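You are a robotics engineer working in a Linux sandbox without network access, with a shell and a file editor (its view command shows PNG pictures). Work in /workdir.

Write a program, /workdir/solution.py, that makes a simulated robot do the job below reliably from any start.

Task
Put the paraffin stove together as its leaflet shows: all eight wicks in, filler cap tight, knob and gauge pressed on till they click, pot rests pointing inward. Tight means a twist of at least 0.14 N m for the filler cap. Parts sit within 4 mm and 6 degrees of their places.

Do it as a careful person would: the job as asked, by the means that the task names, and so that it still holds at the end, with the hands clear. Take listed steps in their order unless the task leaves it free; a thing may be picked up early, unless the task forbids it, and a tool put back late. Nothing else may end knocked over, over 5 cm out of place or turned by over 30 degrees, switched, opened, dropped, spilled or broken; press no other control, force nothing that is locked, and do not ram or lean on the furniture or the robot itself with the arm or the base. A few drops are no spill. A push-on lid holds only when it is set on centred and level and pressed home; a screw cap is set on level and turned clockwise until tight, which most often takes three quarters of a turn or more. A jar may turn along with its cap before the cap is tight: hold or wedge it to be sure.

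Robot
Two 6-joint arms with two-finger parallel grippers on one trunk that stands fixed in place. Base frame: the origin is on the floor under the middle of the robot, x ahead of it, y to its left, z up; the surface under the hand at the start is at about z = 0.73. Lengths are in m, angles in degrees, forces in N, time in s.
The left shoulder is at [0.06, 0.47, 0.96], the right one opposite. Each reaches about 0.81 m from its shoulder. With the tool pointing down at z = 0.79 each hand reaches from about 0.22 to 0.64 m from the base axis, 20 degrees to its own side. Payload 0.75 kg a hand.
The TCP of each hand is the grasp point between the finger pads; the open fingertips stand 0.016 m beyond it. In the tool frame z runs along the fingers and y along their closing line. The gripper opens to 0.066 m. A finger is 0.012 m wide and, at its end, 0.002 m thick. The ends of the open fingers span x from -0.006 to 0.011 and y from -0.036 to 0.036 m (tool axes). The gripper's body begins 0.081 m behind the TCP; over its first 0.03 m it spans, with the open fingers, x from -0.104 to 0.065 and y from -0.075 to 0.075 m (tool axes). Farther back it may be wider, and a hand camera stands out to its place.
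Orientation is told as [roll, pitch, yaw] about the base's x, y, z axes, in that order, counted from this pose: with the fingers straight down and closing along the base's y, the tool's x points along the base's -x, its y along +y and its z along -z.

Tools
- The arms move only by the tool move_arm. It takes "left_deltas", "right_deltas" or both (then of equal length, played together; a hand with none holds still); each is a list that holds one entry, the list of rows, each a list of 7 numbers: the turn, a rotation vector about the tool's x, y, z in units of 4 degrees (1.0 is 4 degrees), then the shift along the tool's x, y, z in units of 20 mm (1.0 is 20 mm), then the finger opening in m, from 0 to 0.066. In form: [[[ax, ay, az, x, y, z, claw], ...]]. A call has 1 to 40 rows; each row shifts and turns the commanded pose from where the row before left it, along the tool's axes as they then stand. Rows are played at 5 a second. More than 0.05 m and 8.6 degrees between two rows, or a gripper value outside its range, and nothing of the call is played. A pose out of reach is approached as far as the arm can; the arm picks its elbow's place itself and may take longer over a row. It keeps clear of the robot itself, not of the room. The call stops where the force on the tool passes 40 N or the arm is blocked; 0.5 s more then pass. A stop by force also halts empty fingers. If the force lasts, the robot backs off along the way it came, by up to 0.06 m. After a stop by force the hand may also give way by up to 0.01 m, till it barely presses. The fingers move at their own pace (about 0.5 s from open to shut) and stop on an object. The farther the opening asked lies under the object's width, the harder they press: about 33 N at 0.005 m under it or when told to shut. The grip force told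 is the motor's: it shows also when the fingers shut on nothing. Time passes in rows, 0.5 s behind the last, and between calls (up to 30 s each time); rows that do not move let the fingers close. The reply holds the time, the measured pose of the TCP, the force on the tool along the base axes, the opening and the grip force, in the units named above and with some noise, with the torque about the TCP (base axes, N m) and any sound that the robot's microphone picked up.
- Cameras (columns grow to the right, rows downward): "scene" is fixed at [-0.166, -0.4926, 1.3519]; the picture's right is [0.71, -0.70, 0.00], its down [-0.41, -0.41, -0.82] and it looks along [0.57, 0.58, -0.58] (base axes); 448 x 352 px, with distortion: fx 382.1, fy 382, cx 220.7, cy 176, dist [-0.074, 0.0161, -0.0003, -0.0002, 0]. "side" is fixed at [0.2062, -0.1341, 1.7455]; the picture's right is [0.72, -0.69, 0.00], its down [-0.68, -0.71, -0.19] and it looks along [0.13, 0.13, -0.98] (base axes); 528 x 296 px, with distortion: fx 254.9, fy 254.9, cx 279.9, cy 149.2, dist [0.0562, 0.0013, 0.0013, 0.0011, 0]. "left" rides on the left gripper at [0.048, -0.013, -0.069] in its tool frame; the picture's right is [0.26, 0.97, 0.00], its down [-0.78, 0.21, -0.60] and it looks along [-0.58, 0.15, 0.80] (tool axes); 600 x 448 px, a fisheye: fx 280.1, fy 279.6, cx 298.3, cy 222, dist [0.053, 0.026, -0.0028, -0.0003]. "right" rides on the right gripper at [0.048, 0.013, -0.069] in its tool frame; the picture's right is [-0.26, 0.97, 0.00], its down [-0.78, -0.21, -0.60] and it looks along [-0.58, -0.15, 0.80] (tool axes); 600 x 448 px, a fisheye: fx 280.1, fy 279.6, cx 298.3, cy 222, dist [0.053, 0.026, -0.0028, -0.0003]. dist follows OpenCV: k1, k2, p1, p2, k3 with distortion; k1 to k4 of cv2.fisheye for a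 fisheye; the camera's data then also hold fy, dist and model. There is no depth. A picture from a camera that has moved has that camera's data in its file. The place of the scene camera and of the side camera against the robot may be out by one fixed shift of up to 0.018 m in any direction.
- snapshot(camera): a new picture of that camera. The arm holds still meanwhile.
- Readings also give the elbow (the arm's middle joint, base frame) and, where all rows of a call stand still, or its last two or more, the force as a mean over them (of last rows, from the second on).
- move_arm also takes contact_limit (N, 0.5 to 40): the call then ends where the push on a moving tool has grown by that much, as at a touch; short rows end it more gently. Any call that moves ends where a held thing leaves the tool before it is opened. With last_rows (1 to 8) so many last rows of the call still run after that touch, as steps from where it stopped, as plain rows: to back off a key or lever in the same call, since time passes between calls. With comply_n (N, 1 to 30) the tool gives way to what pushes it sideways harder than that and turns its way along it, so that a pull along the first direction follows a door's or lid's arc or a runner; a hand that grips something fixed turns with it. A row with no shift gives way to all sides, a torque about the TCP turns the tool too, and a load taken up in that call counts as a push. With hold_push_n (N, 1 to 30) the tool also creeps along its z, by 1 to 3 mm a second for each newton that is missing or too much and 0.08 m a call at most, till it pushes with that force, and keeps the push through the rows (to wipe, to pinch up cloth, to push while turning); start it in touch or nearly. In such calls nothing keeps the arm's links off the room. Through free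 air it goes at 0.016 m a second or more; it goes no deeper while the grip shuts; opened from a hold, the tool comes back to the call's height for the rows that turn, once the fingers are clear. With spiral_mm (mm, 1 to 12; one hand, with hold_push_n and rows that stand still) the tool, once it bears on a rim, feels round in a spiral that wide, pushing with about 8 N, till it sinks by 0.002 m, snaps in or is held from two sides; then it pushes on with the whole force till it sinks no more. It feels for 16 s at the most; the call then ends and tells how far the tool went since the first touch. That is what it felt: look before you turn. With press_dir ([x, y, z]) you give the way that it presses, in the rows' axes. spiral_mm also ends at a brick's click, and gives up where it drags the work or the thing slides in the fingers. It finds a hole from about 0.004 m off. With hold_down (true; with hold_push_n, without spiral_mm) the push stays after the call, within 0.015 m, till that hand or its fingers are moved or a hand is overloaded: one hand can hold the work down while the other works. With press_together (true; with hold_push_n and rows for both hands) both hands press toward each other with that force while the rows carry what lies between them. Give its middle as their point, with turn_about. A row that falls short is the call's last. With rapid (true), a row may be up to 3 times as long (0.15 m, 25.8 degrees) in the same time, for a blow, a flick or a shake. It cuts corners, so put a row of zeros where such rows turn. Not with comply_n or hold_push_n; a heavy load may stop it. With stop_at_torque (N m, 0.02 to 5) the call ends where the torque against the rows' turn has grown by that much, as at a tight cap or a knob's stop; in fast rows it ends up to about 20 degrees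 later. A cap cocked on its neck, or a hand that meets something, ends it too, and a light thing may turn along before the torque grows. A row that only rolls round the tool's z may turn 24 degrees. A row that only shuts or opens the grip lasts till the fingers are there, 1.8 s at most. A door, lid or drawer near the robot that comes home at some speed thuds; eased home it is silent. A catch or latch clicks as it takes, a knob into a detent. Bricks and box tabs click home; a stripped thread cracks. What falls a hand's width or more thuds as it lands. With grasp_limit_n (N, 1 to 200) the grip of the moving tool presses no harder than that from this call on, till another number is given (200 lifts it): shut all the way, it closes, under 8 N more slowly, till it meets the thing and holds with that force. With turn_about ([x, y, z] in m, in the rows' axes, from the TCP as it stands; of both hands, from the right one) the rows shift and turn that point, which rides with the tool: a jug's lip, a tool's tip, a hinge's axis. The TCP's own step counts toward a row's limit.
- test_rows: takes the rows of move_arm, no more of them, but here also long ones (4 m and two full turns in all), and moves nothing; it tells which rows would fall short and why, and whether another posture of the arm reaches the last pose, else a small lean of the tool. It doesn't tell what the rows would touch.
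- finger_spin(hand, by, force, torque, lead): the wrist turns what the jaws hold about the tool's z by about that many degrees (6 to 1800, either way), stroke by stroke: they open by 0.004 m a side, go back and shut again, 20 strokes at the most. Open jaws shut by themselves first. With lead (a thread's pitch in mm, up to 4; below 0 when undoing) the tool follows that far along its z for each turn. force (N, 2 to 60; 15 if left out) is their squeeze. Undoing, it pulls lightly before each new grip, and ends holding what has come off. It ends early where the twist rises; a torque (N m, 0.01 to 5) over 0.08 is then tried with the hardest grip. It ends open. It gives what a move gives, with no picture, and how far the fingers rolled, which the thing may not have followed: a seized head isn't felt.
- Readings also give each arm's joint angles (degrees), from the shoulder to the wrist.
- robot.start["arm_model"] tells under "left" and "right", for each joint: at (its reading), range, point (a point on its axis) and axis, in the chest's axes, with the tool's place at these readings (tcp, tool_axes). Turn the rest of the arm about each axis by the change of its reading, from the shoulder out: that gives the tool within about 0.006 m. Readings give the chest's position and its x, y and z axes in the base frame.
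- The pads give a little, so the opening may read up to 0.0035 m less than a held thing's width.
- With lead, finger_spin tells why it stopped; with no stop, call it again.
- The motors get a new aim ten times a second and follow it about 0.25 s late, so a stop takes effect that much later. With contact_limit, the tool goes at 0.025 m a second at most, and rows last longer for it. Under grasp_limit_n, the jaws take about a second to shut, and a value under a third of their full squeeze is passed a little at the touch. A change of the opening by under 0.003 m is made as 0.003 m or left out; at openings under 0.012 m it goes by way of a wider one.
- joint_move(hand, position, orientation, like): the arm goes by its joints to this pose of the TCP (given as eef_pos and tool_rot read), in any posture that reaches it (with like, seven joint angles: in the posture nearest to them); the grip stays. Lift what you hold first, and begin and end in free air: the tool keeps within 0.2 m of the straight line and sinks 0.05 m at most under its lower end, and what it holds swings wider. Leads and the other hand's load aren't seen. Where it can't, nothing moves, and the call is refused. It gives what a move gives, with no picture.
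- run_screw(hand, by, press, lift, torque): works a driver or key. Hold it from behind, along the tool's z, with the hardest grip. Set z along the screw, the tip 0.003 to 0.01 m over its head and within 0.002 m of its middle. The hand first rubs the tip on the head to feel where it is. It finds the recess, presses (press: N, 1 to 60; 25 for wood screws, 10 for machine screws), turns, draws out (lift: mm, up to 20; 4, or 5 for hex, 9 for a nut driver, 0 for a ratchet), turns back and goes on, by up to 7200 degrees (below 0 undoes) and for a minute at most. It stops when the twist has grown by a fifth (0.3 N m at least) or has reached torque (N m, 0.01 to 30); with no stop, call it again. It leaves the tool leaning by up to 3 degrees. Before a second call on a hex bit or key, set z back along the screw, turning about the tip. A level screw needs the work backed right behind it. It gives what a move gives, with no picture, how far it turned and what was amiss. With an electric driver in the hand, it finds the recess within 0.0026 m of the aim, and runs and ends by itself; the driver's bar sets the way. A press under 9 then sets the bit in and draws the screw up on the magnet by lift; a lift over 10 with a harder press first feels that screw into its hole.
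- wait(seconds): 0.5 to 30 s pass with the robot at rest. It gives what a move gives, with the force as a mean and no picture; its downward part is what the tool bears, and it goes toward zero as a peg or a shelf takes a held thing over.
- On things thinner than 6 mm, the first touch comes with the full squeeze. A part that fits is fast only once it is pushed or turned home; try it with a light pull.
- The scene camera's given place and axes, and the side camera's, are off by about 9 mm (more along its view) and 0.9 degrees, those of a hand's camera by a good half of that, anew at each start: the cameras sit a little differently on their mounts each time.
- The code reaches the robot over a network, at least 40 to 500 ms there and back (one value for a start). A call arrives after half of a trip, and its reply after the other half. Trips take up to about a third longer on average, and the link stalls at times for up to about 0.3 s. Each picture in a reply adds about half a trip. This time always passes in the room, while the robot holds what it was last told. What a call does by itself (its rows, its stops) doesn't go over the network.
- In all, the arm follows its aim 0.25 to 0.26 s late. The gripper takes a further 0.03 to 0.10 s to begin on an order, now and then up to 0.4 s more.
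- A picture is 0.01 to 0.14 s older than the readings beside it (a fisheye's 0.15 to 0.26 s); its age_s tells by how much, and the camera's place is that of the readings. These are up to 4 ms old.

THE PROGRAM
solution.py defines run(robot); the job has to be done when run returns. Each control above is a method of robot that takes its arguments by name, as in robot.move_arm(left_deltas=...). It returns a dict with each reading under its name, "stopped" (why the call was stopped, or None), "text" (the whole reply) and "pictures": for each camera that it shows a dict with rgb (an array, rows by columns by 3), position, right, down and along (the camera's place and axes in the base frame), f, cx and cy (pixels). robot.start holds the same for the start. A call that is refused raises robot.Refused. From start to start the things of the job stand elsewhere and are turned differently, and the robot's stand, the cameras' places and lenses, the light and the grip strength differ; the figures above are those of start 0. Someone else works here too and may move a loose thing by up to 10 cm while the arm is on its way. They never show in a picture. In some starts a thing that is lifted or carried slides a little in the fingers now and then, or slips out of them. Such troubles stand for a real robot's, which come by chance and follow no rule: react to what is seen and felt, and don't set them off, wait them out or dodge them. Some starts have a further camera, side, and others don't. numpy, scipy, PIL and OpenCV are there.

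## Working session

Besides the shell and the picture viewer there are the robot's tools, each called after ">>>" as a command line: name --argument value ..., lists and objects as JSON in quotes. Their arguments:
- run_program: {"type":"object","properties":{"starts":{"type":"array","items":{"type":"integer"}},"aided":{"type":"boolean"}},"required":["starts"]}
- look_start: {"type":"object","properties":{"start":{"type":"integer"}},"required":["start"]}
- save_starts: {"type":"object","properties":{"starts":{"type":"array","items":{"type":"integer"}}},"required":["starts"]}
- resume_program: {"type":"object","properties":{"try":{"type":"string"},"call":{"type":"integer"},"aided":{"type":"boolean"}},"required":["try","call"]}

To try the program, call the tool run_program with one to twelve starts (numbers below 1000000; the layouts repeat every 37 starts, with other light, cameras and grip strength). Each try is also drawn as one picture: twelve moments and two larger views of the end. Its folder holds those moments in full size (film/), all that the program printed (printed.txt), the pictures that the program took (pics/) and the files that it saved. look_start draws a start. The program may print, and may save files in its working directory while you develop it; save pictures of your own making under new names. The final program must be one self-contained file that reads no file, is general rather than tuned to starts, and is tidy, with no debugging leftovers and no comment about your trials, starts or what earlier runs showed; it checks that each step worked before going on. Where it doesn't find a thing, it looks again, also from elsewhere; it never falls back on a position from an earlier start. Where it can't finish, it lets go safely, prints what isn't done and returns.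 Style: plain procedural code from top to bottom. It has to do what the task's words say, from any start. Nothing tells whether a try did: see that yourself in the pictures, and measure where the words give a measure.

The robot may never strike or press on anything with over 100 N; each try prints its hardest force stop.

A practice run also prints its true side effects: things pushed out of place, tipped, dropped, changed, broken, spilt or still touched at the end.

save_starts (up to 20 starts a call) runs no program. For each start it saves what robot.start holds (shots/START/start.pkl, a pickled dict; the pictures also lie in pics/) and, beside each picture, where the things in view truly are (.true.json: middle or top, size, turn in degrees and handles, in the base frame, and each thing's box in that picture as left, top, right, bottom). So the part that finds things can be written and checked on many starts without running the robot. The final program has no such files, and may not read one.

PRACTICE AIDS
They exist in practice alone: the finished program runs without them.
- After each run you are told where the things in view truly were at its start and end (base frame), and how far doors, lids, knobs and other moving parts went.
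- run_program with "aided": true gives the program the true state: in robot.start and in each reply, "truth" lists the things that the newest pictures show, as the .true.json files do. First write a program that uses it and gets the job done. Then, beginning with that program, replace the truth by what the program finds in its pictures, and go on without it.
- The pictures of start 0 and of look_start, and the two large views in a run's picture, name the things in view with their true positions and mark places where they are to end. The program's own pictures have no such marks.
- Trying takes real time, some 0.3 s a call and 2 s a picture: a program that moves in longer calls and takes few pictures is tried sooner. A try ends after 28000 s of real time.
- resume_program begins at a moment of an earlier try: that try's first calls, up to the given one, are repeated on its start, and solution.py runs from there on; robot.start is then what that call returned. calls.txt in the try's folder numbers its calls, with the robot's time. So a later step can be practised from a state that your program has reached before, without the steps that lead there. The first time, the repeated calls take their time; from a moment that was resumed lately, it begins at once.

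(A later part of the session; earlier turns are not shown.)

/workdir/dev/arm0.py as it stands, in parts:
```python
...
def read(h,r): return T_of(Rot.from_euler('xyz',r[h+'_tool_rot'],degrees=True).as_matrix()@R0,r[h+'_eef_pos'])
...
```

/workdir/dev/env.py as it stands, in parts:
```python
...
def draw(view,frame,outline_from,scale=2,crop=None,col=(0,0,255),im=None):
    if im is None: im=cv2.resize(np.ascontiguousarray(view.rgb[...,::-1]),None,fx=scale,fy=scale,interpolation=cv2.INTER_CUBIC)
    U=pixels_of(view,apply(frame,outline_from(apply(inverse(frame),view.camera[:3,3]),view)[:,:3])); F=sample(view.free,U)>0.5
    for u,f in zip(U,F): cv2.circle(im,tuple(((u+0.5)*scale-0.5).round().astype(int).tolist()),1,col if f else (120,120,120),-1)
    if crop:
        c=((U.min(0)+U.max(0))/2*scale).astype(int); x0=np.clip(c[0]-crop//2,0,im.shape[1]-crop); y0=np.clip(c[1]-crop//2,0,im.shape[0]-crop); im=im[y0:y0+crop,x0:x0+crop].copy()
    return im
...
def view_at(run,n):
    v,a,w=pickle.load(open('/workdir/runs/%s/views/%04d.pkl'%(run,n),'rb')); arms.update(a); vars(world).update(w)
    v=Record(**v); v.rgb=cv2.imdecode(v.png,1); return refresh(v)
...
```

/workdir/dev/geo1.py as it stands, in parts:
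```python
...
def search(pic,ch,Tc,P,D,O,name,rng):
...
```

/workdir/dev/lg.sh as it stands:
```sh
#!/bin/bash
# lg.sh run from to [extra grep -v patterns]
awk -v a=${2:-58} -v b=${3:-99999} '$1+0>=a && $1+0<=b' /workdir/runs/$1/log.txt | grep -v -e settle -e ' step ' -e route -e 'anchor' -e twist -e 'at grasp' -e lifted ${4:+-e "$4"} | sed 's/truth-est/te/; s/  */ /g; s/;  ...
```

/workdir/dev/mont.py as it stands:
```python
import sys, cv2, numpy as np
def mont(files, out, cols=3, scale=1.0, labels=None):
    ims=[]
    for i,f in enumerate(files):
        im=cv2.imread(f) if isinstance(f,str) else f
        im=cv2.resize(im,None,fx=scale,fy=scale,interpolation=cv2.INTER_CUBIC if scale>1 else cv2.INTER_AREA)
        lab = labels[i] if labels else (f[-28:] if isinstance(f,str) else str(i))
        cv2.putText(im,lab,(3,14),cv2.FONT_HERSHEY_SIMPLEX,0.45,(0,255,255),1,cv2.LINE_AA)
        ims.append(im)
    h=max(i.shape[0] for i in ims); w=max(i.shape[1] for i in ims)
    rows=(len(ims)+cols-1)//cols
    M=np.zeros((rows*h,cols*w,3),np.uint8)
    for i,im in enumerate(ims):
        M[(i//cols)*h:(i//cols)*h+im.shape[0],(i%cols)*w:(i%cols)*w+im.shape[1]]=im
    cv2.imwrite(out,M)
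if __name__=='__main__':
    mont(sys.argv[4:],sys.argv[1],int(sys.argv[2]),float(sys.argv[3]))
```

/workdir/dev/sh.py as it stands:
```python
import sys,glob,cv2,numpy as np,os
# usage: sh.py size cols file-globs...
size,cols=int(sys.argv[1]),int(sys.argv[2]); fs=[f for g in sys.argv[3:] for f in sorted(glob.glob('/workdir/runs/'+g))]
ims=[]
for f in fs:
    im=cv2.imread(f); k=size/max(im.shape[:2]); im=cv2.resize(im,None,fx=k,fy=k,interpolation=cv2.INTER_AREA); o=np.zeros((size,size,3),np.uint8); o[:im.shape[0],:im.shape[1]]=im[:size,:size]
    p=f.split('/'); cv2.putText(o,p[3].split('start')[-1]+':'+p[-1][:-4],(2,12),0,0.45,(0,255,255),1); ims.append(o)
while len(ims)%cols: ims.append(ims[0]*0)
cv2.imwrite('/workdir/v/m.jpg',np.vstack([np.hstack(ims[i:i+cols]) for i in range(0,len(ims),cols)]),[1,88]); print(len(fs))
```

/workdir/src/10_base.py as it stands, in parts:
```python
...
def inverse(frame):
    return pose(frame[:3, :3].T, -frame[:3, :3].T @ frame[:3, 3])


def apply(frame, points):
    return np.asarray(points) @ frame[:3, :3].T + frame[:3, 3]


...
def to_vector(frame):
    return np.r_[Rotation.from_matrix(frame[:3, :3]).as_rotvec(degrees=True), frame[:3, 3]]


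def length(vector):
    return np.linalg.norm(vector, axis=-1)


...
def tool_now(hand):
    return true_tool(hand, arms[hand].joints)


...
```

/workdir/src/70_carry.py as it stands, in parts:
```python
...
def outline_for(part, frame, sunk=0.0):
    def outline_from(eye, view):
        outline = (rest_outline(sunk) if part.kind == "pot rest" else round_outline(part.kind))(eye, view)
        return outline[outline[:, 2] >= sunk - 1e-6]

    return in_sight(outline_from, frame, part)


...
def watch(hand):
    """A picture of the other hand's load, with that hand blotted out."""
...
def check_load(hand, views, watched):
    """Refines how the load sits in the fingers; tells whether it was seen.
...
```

```bash
cd /workdir; dev/lg.sh 042_start9 275 392; echo; dev/lg.sh 042_start25 316 464;  python3 dev/sh.py 400 4 '042_start9/show/0348_load*' '042_start9/show/0373_load*' '042_start25/show/0419_load*' '042_start27/show/0304_load*' '042_start5/show/0327_load*' '042_start13/show/0268_*' '042_start25/show/0176_load*'
```

```text
 275 tank 0.80/268 [-0.534 -0.338 0.634 0.499]
 275 seat pot rest 0.77/299 [-0.2 -0.2 0.5 0.4 -1. 0.7] te [-4. 2. -0.5] tilt 0
 275 hop pot rest right cost 8.4 [0. 0. 0.113] lean 52 from [ 0.556 -0.311] to [0.482 0.011] goal [0.482 0.011]
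 281 part pot rest 0.72/328 [-0.1 -0.5 -1.6 -1.4 -0.8 -1.1] te [-3.8 2.8 1.2] tilt 3
 283 part pot rest 0.70/404 [ 0.044 -0.107 0.024 0.388 -0.004 -0.388] te [-3.9 2.6 1.5] tilt 3
 286 width 0.0091
 288 watch 50 0.24
 296 load pot rest 0.78/113 [-0. 0.1 4.9 -0.3 -1.4 -2.3] te [-3.8 3.3 1.9] tilt 1
 296 tank 0.57/171 [-0.804 -0.955 -0.9 0.037]
 310 lowered in 12 [ 0.5 1.7 35.2] mouth 39.0 [0.7 2.6 8.5]
 326 lowered in 13 [-0.6 0.4 33.3] mouth 39.0 [ 0.8 -0.2 5.5]
 339 lowered in 10 [ 0.7 0.8 37.5] mouth 39.0 [2.8 1.4 6.2]
 348 load pot rest 0.68/112 [ -2.5 0.2 2.1 -0.3 -5.6 -10.5] te [-3.3 3.3 9.5] tilt 2
 348 tank 0.61/188 [ 0.125 -0.192 -0.173 0.126]
 364 lowered in 14 [ 1.5 2. 27.4] mouth 39.0 [-5.2 -5.4 5.7]
 373 load pot rest 0.59/111 [ 0.3 -0.2 0.8 0.4 0.6 -12.5] te [-3.4 4.9 19.9] tilt 1
 373 tank 0.64/183 [-0.172 0.073 0.191 -0.06 ]
 389 lowered in 14 [ 1.2 2.5 17.9] mouth 39.0 [1.5 0.4 7.6]
 391 TROUBLE the pot rest does not go in

 316 tank 0.84/535 [ 0.151 0.171 -0.228 -0.241]
 316 seat pot rest 0.68/293 [ 0.2 0.4 -1.7 0.1 0.5 -0.8] te [4.9 3. 1.3] tilt 1
 316 hop pot rest right cost 8.6 [0. 0. 0.113] lean 52 from [ 0.574 -0.244] to [0.44 0.033] goal [0.44 0.033]
 323 part pot rest 0.30/139 [ 0.6 0.6 20.9 10.8 -8.6 -0.1] te [-16.5 2.4 0.9] tilt 3
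 323 TROUBLE the pot rest is not where it was
 355 tank 0.77/798 [ 0.119 -0.182 0.452 -0.388]
 355 part wick 0.90/78 [-0.5 0.1 0. -2.4 0.4 -0.1] te [5.3 3.8 0.2] tilt 0
 355 part wick 0.89/77 [-0.297 -0.043 0. 0.874 -0.074 -0.006] te [5.6 3.3 0.1] tilt 0
 355 part wick 0.75/65 [ 0.191 0.06 0. 0.029 0.035 -0.007] te [5.6 4.1 0.1] tilt 0
 355 part wick 0.70/61 [ 0.4 -0.6 -0. 1.5 1.2 0. ] te [5.9 2.7 0.1] tilt 0
 355 part wick 0.83/72 [-0.3 -0.2 0. -2.1 -2.2 -0. ] te [5.7 3.5 0. ] tilt 0
 355 part wick 0.94/82 [ 0.5 0.2 -0. 0.7 2. 0. ] te [5.6 2.8 0. ] tilt 0
 355 part wick 0.85/74 [-0.7 -0.2 -0. 1.7 -2.3 -0. ] te [4.9 3.6 0. ] tilt 0
 355 part wick 0.80/60 [-0.914 -0.135 -0.001 0.036 -0.501 -0.087] te [4.8 4.5 0.1] tilt 0
 355 part pot rest 0.50/146 [-1.7 -0.2 -3.9 4.8 5.2 0.1] te [-50.2 3.1 0.3] tilt 3
 355 part pot rest 0.58/203 [ 0.4 1. -6.5 -0.7 15.1 -0.3] te [3.8 2.8 1.2] tilt 3
 355 part pot rest 0.80/307 [ 0.2 0.7 -6.4 4.1 1.7 -0.3] te [4.6 3.1 1.1] tilt 3
 355 again: cap [-1.3 0.7]
 355 again: gauge [0. 0.]
 355 again: knob [-1. 1.]
 355 again: inner sleeve [-40.5 -92.5]
 355 again: outer sleeve [-1.3 -1.3]
 355 again: flame spreader [0. 0.]
 355 hop pot rest right cost 9.3 [0. 0. 0.113] lean 60 from [ 0.552 -0.235] to [0.441 0.034] goal [0.441 0.034]
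 361 part pot rest 0.75/344 [-0.036 -0.054 -0.087 0.413 -0.298 -0.528] te [4.3 2.8 1.6] tilt 3
 363 part pot rest 0.77/416 [ 0.007 0.022 -0.034 -0.187 0.013 -0.092] te [4.3 3. 1.7] tilt 3
 366 width 0.0092
 368 watch 56 0.22
 376 load pot rest 0.83/105 [-0.3 0. 6.1 0.2 -0.2 0.4] te [4.1 4.7 1.2] tilt 0
 376 tank 0.55/159 [-0.008 -0.359 -0.278 0.052]
 387 lowered in 9 [ 0.7 1.5 36.1] mouth 39.0 [2.6 0.7 6.4]
 398 lowered in 8 [-0.4 0.6 36.1] mouth 39.0 [3.1 3.4 6.1]
 410 lowered in 9 [ 1.1 1. 38.6] mouth 39.0 [3. 1.1 7.5]
 419 load pot rest 0.60/85 [ -1.6 0.5 0.2 -1.1 -3.4 -11.4] te [ 4.4 5.1 10. ] tilt 1
 419 tank 0.58/160 [ 0.13 0.153 -0.134 0.094]
 434 lowered in 13 [ 0.6 0.4 20.4] mouth 39.0 [2.4 0.7 4.7]
 443 load pot rest 0.55/96 [ -0.7 0.3 0.8 -0.8 -1.7 -13.1] te [ 4.1 4.9 19.4] tilt 0
 443 tank 0.54/141 [-0.378 -0.574 -0.019 -0.027]
 461 lowered in 16 [ 2.1 2.9 17.5] mouth 39.0 [0.4 0.9 6.8]
 463 TROUBLE the pot rest does not go in
7
```

View /workdir/v/m.jpg

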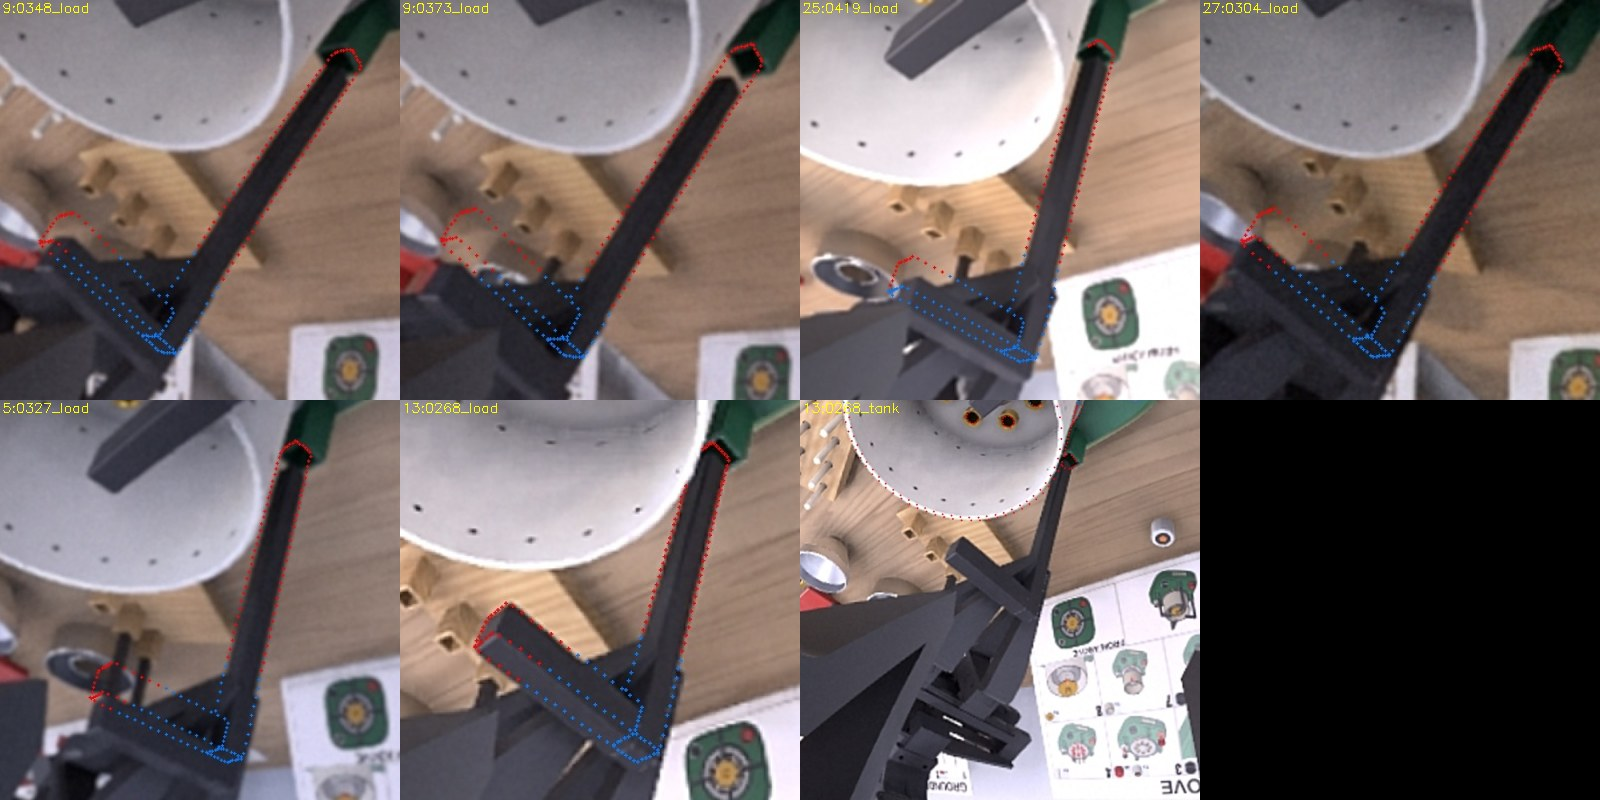

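```bash
cd /workdir; awk '$1+0>=297 && $1+0<=339' runs/042_start9/log.txt | cut -c1-100; dev/lg.sh 042_start29 380 470 | head -30; dev/lg.sh 042_start29 835 892
```

```text
 298       step [-0.4 -0.8 40.8] [1.3 0.  0.1]
 299       step [-0.4 -0.4 40.6] [ 1.2 -0.8  1.6]
 300       step [-0.8 -0.3 40.4] [-1.8 -1.9  1.3]
 301       step [ 0.4  0.4 40.3] [-3.2 -2.6  0.2]
 302       step [-0.2 -0.1 39.1] [-0.5 -0.3  0.8]
 303       step [ 0.2  0.6 39.2] [ 0.2 -0.3  0.9]
 304       step [ 0.1  1.2 38.4] [0.8 0.8 1.7]
 305       step [-1.   0.1 36.8] [1.8 0.2 3.2]
 306       step [-1.   0.2 36.7] [-2.4 -0.3  1.5]
 307       step [-0.8  0.6 36.2] [-3.2 -1.7  2.1]
 308       step [ 0.3  0.7 35.9] [-2.5 -1.1  3.5]
 309       step [-0.   1.4 35.4] [0.7 0.4 4.5]
 310       step [ 0.5  1.7 35.2] [0.7 2.6 8.5]
 310    lowered in 12 [ 0.5  1.7 35.2] mouth 39.0 [0.7 2.6 8.5]
 313       step [ 0.2 -1.3 44.4] [1.2 0.6 0.6]
 314       step [ 0.3 -1.  43.3] [-2.1 -1.4 -0.7]
 315       step [ 0.3 -1.2 41.6] [-1.6 -2.2  0.5]
 316       step [-0.1  1.9 41.7] [-1.5 -2.1  0.2]
 317       step [-0.2  2.  41.5] [0.9 0.6 1. ]
 318       step [-0.6  0.8 40.1] [0.6 1.  1.1]
 319       step [-1.4 -0.3 37.8] [1.  1.5 3.2]
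 320       step [-0.9 -0.3 37.8] [-1.7 -0.9  3.3]
 321       step [ 2.6 -0.  37.6] [-0.1 -1.2  4.9]
 322       step [ 2.3  0.6 37.3] [-2.4 -0.6  2.1]
 323       step [ 1.9  0.6 37.1] [1.5 2.2 4.4]
 324       step [-1.   0.3 33.6] [3.6 1.4 5.1]
 325       step [-0.9  0.3 33.5] [-0.7 -0.3  3.7]
 326       step [-0.6  0.4 33.3] [ 0.8 -0.2  5.5]
 326    lowered in 13 [-0.6  0.4 33.3] mouth 39.0 [ 0.8 -0.2  5.5]
 329       step [-1.   0.4 44.7] [-0.2  0.6  1.5]
 330       step [-1.4 -0.9 43. ] [-2.5 -2.2 -0.4]
 331       step [ 0.1 -0.8 43.1] [-0.2  0.   1.2]
 332       step [-0.2  0.3 41.2] [-1.8 -1.7  0.8]
 333       step [-0.6  1.  40.1] [-1.6 -1.3 -0.1]
 334       step [ 1.2  1.  39.3] [-0.3  0.4  1.3]
 335       step [ 0.4  0.6 37.5] [1.4 0.  4.3]
 336       step [ 0.1  0.5 37.5] [-3.6 -2.7  2. ]
 337       step [ 0.1  0.6 37.5] [-0.6  0.5  2. ]
 338       step [ 0.3  0.5 37.5] [1.  0.1 4.3]
 339       step [ 0.7  0.8 37.5] [2.8 1.4 6.2]
 339    lowered in 10 [ 0.7  0.8 37.5] mouth 39.0 [2.8 1.4 6.2]
 380 tank 0.81/434 [ 0.477 -0.588 0.311 0.023]
 380 seat pot rest 0.71/312 [-0.1 -0.3 2.9 -0. -1. -1.2] te [3.3 2.1 1.4] tilt 0
 380 hop pot rest right cost 14.7 [0. 0. 0.113] lean 52 from [ 0.616 -0.119] to [ 0.491 -0.138] goal [0.256 0.084]
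 386 part pot rest 0.61/274 [-1.8 -0.3 -0.8 -1.5 -4.4 -0.6] te [-259.4 140.4 41.8] tilt 0
 388 part pot rest 0.66/378 [ 0.64 0.113 -0.232 -0.322 0.767 -0.977] te [-259.6 140.6 42.8] tilt 0
 392 width 0.0090
 394 watch 36 0.14
 402 load pot rest 0.77/161 [ 2. 0. -2.5 -0.5 3.3 -0.8] te [ 2.7 3.7 -2.5] tilt 1
 412 lowered in 8 [ 1. 1. 31.5] mouth 28.0 [0. 0.4 6.6]
 420 lowered in 5 [ 1. 0.7 31.6] mouth 28.0 [1.6 0.7 6.3]
 427 lowered in 4 [ 1.6 2.4 31.6] mouth 28.0 [0.3 1.7 6.7]
 436 load pot rest 0.65/130 [-0.8 -0.3 -3.4 0.5 -1.3 0.5] te [1.9 2.9 0.9] tilt 1
 447 lowered in 9 [ 1. 0.3 28.4] mouth 28.0 [-0.7 0.6 8.7]
 459 lowered in 9 [ 0.3 1. 28.1] mouth 28.0 [-0.4 0.4 8. ]
 470 lowered in 8 [ 1.1 1.5 28.7] mouth 28.0 [1.6 2.5 6.7]
 843 lowered in 16 [0.6 1.7 0.4] mouth 28.0 [-0.6 0.4 -0.3]
 852 part pot rest 0.28/129 [-2.3 -0.3 -2.2 -0.6 -5.2 -0. ] te [-138.9 160.5 41.3] tilt 0
 852 hop pot rest right cost 5.6 [0.002 0. 0.134] lean 30 from [ 0.495 -0.14 ] to [0.256 0.084] goal [0.256 0.084]
 858 part pot rest 0.24/108 [-1.3 0.1 -2.7 -1.5 -2.5 -0.1] te [-137.7 161.1 41.5] tilt 0
 858 TROUBLE the pot rest is not where it was
 890 tank 0.79/665 [-0.058 0.39 -0.525 0.264]
 890 part wick 0.85/74 [-3.6 3.6 -0. -1.2 1.2 -0.2] te [4.5 3.3 0.3] tilt 7
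 890 part wick 0.86/69 [ 0.561 -0.959 0. 0.217 -0.431 -0.102] te [5.2 3.7 0.1] tilt 0
 890 part wick 0.90/78 [ 0.405 0.226 -0. 0.255 -0.383 -0.069] te [5.4 3. 0.1] tilt 0
 890 part wick 0.91/79 [ 1.3 -0.6 0. 1. 1.1 0. ] te [ 5.9 4.2 -0. ] tilt 0
 890 part wick 0.98/86 [ 0.5 -0.2 0. -2.2 -1.4 -0.1] te [4.1 2.8 0.1] tilt 0
 890 part wick 0.99/86 [ 0.686 -0.197 0. 0.984 0.339 -0.04 ] te [4.8 2.6 0. ] tilt 0
 890 part wick 0.95/83 [ 0.902 -0.382 -0. 0.485 0.724 0.011] te [ 4.9 2.7 -0. ] tilt 0
 890 part wick 0.93/81 [ 2. -0.7 -0. 1.2 1.4 0. ] te [5.6 3.9 0. ] tilt 0
 890 part pot rest 0.26/107 [ -8.6 -1.4 0.8 -2.3 -23.1 -0. ] te [-147.9 162.5 41.5] tilt 0
 890 again: pot rest 0.42 [ 0. 172.8 106.3]
 890 again: cap [0.7 0.7]
 890 again: gauge [0. 0.]
 890 again: knob [-1. -1.]
 890 again: inner sleeve [-0.5 1.5]
 890 again: outer sleeve [-1.3 0.7]
 890 again: flame spreader [0. 0.]
 890 TROUBLE no hand can take the pot rest to its place
```

```bash
cd /workdir; awk '$1+0>=169 && $1+0<=183' runs/042_start25/log.txt | sed 's/truth-est/te/; s/  */ /g' | cut -c1-150; grep -A14 "^# 18[012] " runs/042_start25/texts.txt | grep -e '^#' -e right_eef -e right_wrist -e right_grip -e stopped -e heard | cut -c1-200; dev/lg.sh 042_start30 379 425 | grep -v -e wick -e again;  dev/lg.sh 042_start33 219 345; dev/lg.sh 042_start2 154 200
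```

```text
 169 tank 0.85/137 [ 0.129 -0.067 0.373 0.083]
 169 seat heat shield 0.78/90 [ 0.095 0.252 -0. -0.368 -0.209 -0.892] te [4.2 3.8 0.6] tilt 0
 169 hop pot rest right cost 8.6 [0.002 0. 0.134] lean 10 from [ 0.531 -0.246] to [0.273 0.025] goal [0.353 0.113]
 176 part pot rest 0.65/287 [ 0.1 -0.6 -0.4 2.3 0.5 -0.2] te [5.2 2.8 0.5] tilt 3
 178 part pot rest 0.68/407 [-0.283 0.084 -0.119 -0.167 -0.801 -0.29 ] te [4.7 2.8 0.8] tilt 3
 179 settle 0 [-0.2 -0.4 -1.2]
 180 at grasp [-0.2 0.1 -0. -0.7 0.8 2. ]
 181 width 0.0093
 182 !! STOP stopped in row 6 (right hand): the held thing left the tool; the commanded pose is now the measured one
 183 anchor [ 0.016 0.395 -0.104 0.024 -0.001 0.172]
 183 TROUBLE the right arm was stopped: stopped in row 6 (right hand): the held thing left the tool; the commanded pose is now the measured one
# 180 move_arm {} clock: 397.4
right_eef_pos: [0.5365, -0.2303, 0.8952]
right_wrist_force: [0.5, 0.2, 1.6]
# 181 move_arm {} clock: 399.0
right_eef_pos: [0.5364, -0.2303, 0.8948]
right_wrist_force: [-2.8, -2.5, 2.3]
# 182 move_arm {} clock: 401.0
right_eef_pos: [0.5364, -0.2301, 0.9288]
right_wrist_force: [0.0, -1.2, -1.2]
right_grip_width: 0.0
right_grip_force: 25.7
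 379 tank 0.75/465 [ 0.363 -0.44 0.037 -0.303]
 379 seat pot rest 0.59/260 [-0.4 0.8 -0. -0.6 0.5 -1.5] te [ 0.4 -3.7 2.2] tilt 1
 379 hop pot rest right cost 7.6 [0.002 0. 0.134] lean 50 from [ 0.615 -0.168] to [ 0.403 -0.007] goal [ 0.403 -0.007]
 386 part pot rest 0.45/207 [-0.5 -0.4 0.2 -1.9 0.5 -0.7] te [ 1.3 -1.8 0.8] tilt 3
 386 TROUBLE the pot rest is not where it was
 418 tank 0.73/680 [-0.494 0.247 0.252 -0.34 ]
 418 part pot rest 0.65/263 [-2.4 -1.2 0.2 -1.2 -1.9 0.1] te [-40.4 0.7 -0.2] tilt 3
 418 part pot rest 0.62/278 [-1.5 -1.2 0.4 0.9 -0.2 -0.1] te [ 1.3 -1.8 0.1] tilt 3
 418 hop pot rest right cost 6.9 [0.002 0. 0.134] lean 40 from [ 0.615 -0.168] to [ 0.402 -0.007] goal [ 0.402 -0.007]
 424 part pot rest 0.47/210 [ 0.8 0.2 4.3 0.5 -0.6 -0.7] te [ 1.4 -2.6 0.9] tilt 3
 424 TROUBLE the pot rest is not where it was
 219 tank 0.70/381 [ 0.6 -0.3 -0. 1.8]
 219 seat pot rest 0.70/310 [-0.3 0.2 -1.4 -1.2 -1.2 -0.3] te [-8.5 -2.1 0.7] tilt 1
 219 hop pot rest left cost 5.3 [0.002 0. 0.134] lean 0 from [0.414 0.074] to [0.376 0.239] goal [0.376 0.239]
 226 tank 0.77/356 [ 0.285 -0.331 0.563 0.299]
 226 seat pot rest 0.62/259 [ 0.1 -0.2 -0.9 0.1 -0.1 -2.1] te [-7.4 -2.2 2.4] tilt 1
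 228 tank 0.76/407 [-0.008 0.078 0.002 0.256]
 228 seat pot rest 0.64/344 [ 0.3 -0.1 -1.1 -0. 0.3 -2.4] te [-7.2 -2.3 2.7] tilt 1
 231 width 0.0093
 234 watch 62 0.13
 242 load pot rest 0.69/164 [-3.4 -0.1 0.6 1.2 -8.7 3.4] te [-4.1 0.8 -1.5] tilt 1
 242 tank 0.53/230 [ 0.1 0.1 -0.3 1.2]
 248 lowered in 4 [ 1.7 0. 40.7] mouth 39.0 [ 3.8 -2.1 9.1]
 253 lowered in 2 [ 0.5 -0.4 40.7] mouth 39.0 [ 1.9 -0.6 9.3]
 259 lowered in 3 [ 0.9 -0.4 40.6] mouth 39.0 [ 2.6 -1.4 10.8]
 268 load pot rest 0.71/166 [-0. 0.3 -0.2 -0.7 -0. 2.3] te [-3.5 0.6 -2.1] tilt 3
 268 tank 0.58/251 [0. 0. 0.2 1.2]
 275 lowered in 5 [ 2. -0. 41.1] mouth 39.0 [ 3.4 -2.5 10.3]
 280 lowered in 2 [ 0. 0.4 41.2] mouth 39.0 [ 1. -0.8 9.2]
 286 lowered in 3 [ 1.8 -1.1 41.2] mouth 39.0 [1. 0. 6.9]
 291 lowered in 2 [-0.3 0.1 41.3] mouth 39.0 [ 0.8 -0.6 7.8]
 298 lowered in 4 [ 1.2 -0.8 41. ] mouth 39.0 [ 1.8 -1.9 11.7]
 305 lowered in 4 [ 1.4 -0.5 41.1] mouth 39.0 [ 2.1 -2.2 11.4]
 327 lowered in 19 [-0.7 1.3 -2.4] mouth 39.0 [ 1.9 -0.7 2. ]
 336 tank 0.88/620 [ 0.135 -0.046 -0.112 0.28 ]
 336 seat pot rest 0.71/314 [ 2. 6.4 -0.7 -18.2 5.6 -9.4] te [-7.2 -1.5 1.6] tilt 8
 342 tank 0.88/619 [0.026 0.064 0.13 0.376]
 342 seat pot rest 0.71/312 [ 2. 6.4 -0.6 -18.1 5.6 -9.3] te [-7.1 -1.4 1.6] tilt 8
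 342 TROUBLE the pot rest is not seen in its seat
 154 tank 0.76/111 [-0.035 0.428 -0.028 -0.081]
 154 seat heat shield 0.96/76 [ 0.1 -0.2 -0. 0.3 -0.5 -1.6] te [ 3.9 -0.1 1.3] tilt 0
 154 hop pot rest right cost 9.6 [0. 0. 0.113] lean 52 from [ 0.519 -0.259] to [0.477 0.058] goal [0.477 0.058]
 161 part pot rest 0.69/305 [ 0.2 -1. -1. 5.2 -0.8 -0.8] te [ 3.1 -1.3 1. ] tilt 3
 163 part pot rest 0.67/377 [ 0.065 0.167 -0.14 0.091 0.005 -0.743] te [ 3. -1.6 1.8] tilt 3
 166 width 0.0090
 168 watch 54 0.23
 176 load pot rest 0.64/107 [ 2.8 0.2 7.2 -0.4 -2. -5.4] te [ 2.6 1.2 -10.9] tilt 3
 176 tank 0.66/216 [-0.331 0.466 0.07 0.976]
 199 lowered in 21 [ 0.6 1.6 10.8] mouth 39.0 [ 1.1 -2. 9.6]
```

```bash
cd /workdir; cat > dev/reload.py <<'EOF'
# re-does the in-hand fits of pot rests offline
import sys,re,os; sys.path.insert(0,'/workdir/dev')
import env; from env import *
def events(run):
    L=open('/workdir/runs/%s/log.txt'%run).read().splitlines()
    base=np.median([[float(x) for x in re.search(r'truth-est \[(.*?)\]',l)[1].split()] for l in L if re.search(r'(seat|part) (pot rest|heat)',l) and 'truth-est' in l],axis=0)
    return base,[int(l.split()[0]) for l in L if 'load pot rest' in l]
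def setup(run,n):
    ns=[int(f[:4]) for f in sorted(os.listdir('/workdir/runs/%s/views'%run)) if n-7<=int(f[:4])<=n]
    V=[view_at(run,k) for k in ns]; w=V[-1]; hand=OTHER[w.hand]; own=[v for v in V if v.hand==hand][-3:]
    env.snap=lambda h: w
    return hand,own,watch(w.hand)
if __name__=='__main__':
    ims=[]
    for run in sorted(os.path.basename(p) for p in glob.glob('/workdir/runs/%s*'%sys.argv[1])):
        base,ns=events(run)
        for n in ns:
            if sys.argv[2:] and '%s:%d'%(run.split('start')[1],n) not in sys.argv[2:]: continue
            hand,own,w=setup(run,n); arm=arms[hand]; g=tool_now(hand)@arm.held
            ok=check_load(hand,own if len(own)>2 else own[-1:],[w]); f=tool_now(hand)@arm.held
            T=[t for t in (w.truth or [])+(own[-1].truth or []) if t['name']=='pot rest']; c=apply(f,[.0225,0,.074])
            t=min(T,key=lambda t:length(t['centre']-c)); e=(t['centre']-c)*1000-base
            print(run[9:],n,'side' if abs(arm.hold.tool[0,1])>.5 else 'top ',ok,(to_vector(inverse(g)@f)*[1,1,1,1e3,1e3,1e3]).round(1),'err',(f[:3,:3].T@e).round(1) if length(e)<30 else '',t['tilt'],round(float(np.degrees(np.arccos(f[2,2]))),1))
            if sys.argv[2:]: ims.append(np.vstack([draw(v,f,outline_for(arm.load,f),2,500,im=draw(v,g,outline_for(arm.load,g),2,None,(0,255,0))) for v in (own[-1],w)]))
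    if ims: cv2.imwrite('/workdir/v/m.jpg',np.hstack(ims))
EOF
python3 dev/reload.py 042 33:242 2:176 9:296
```

```text
2 176 side True [ 2.8  0.2  7.2 -0.4 -2.  -5.4] err [ -0.5  -2.6 -12.5] 3 3.3
33 242 top  True [-3.4 -0.1  0.6  1.2 -8.7  3.4] err [-2.   4.1 -2.6] 1 3.3
9 296 side True [-0.   0.1  4.9 -0.3 -1.4 -2.3] err [-0.1 -1.3  1.4] 1 0.3
```

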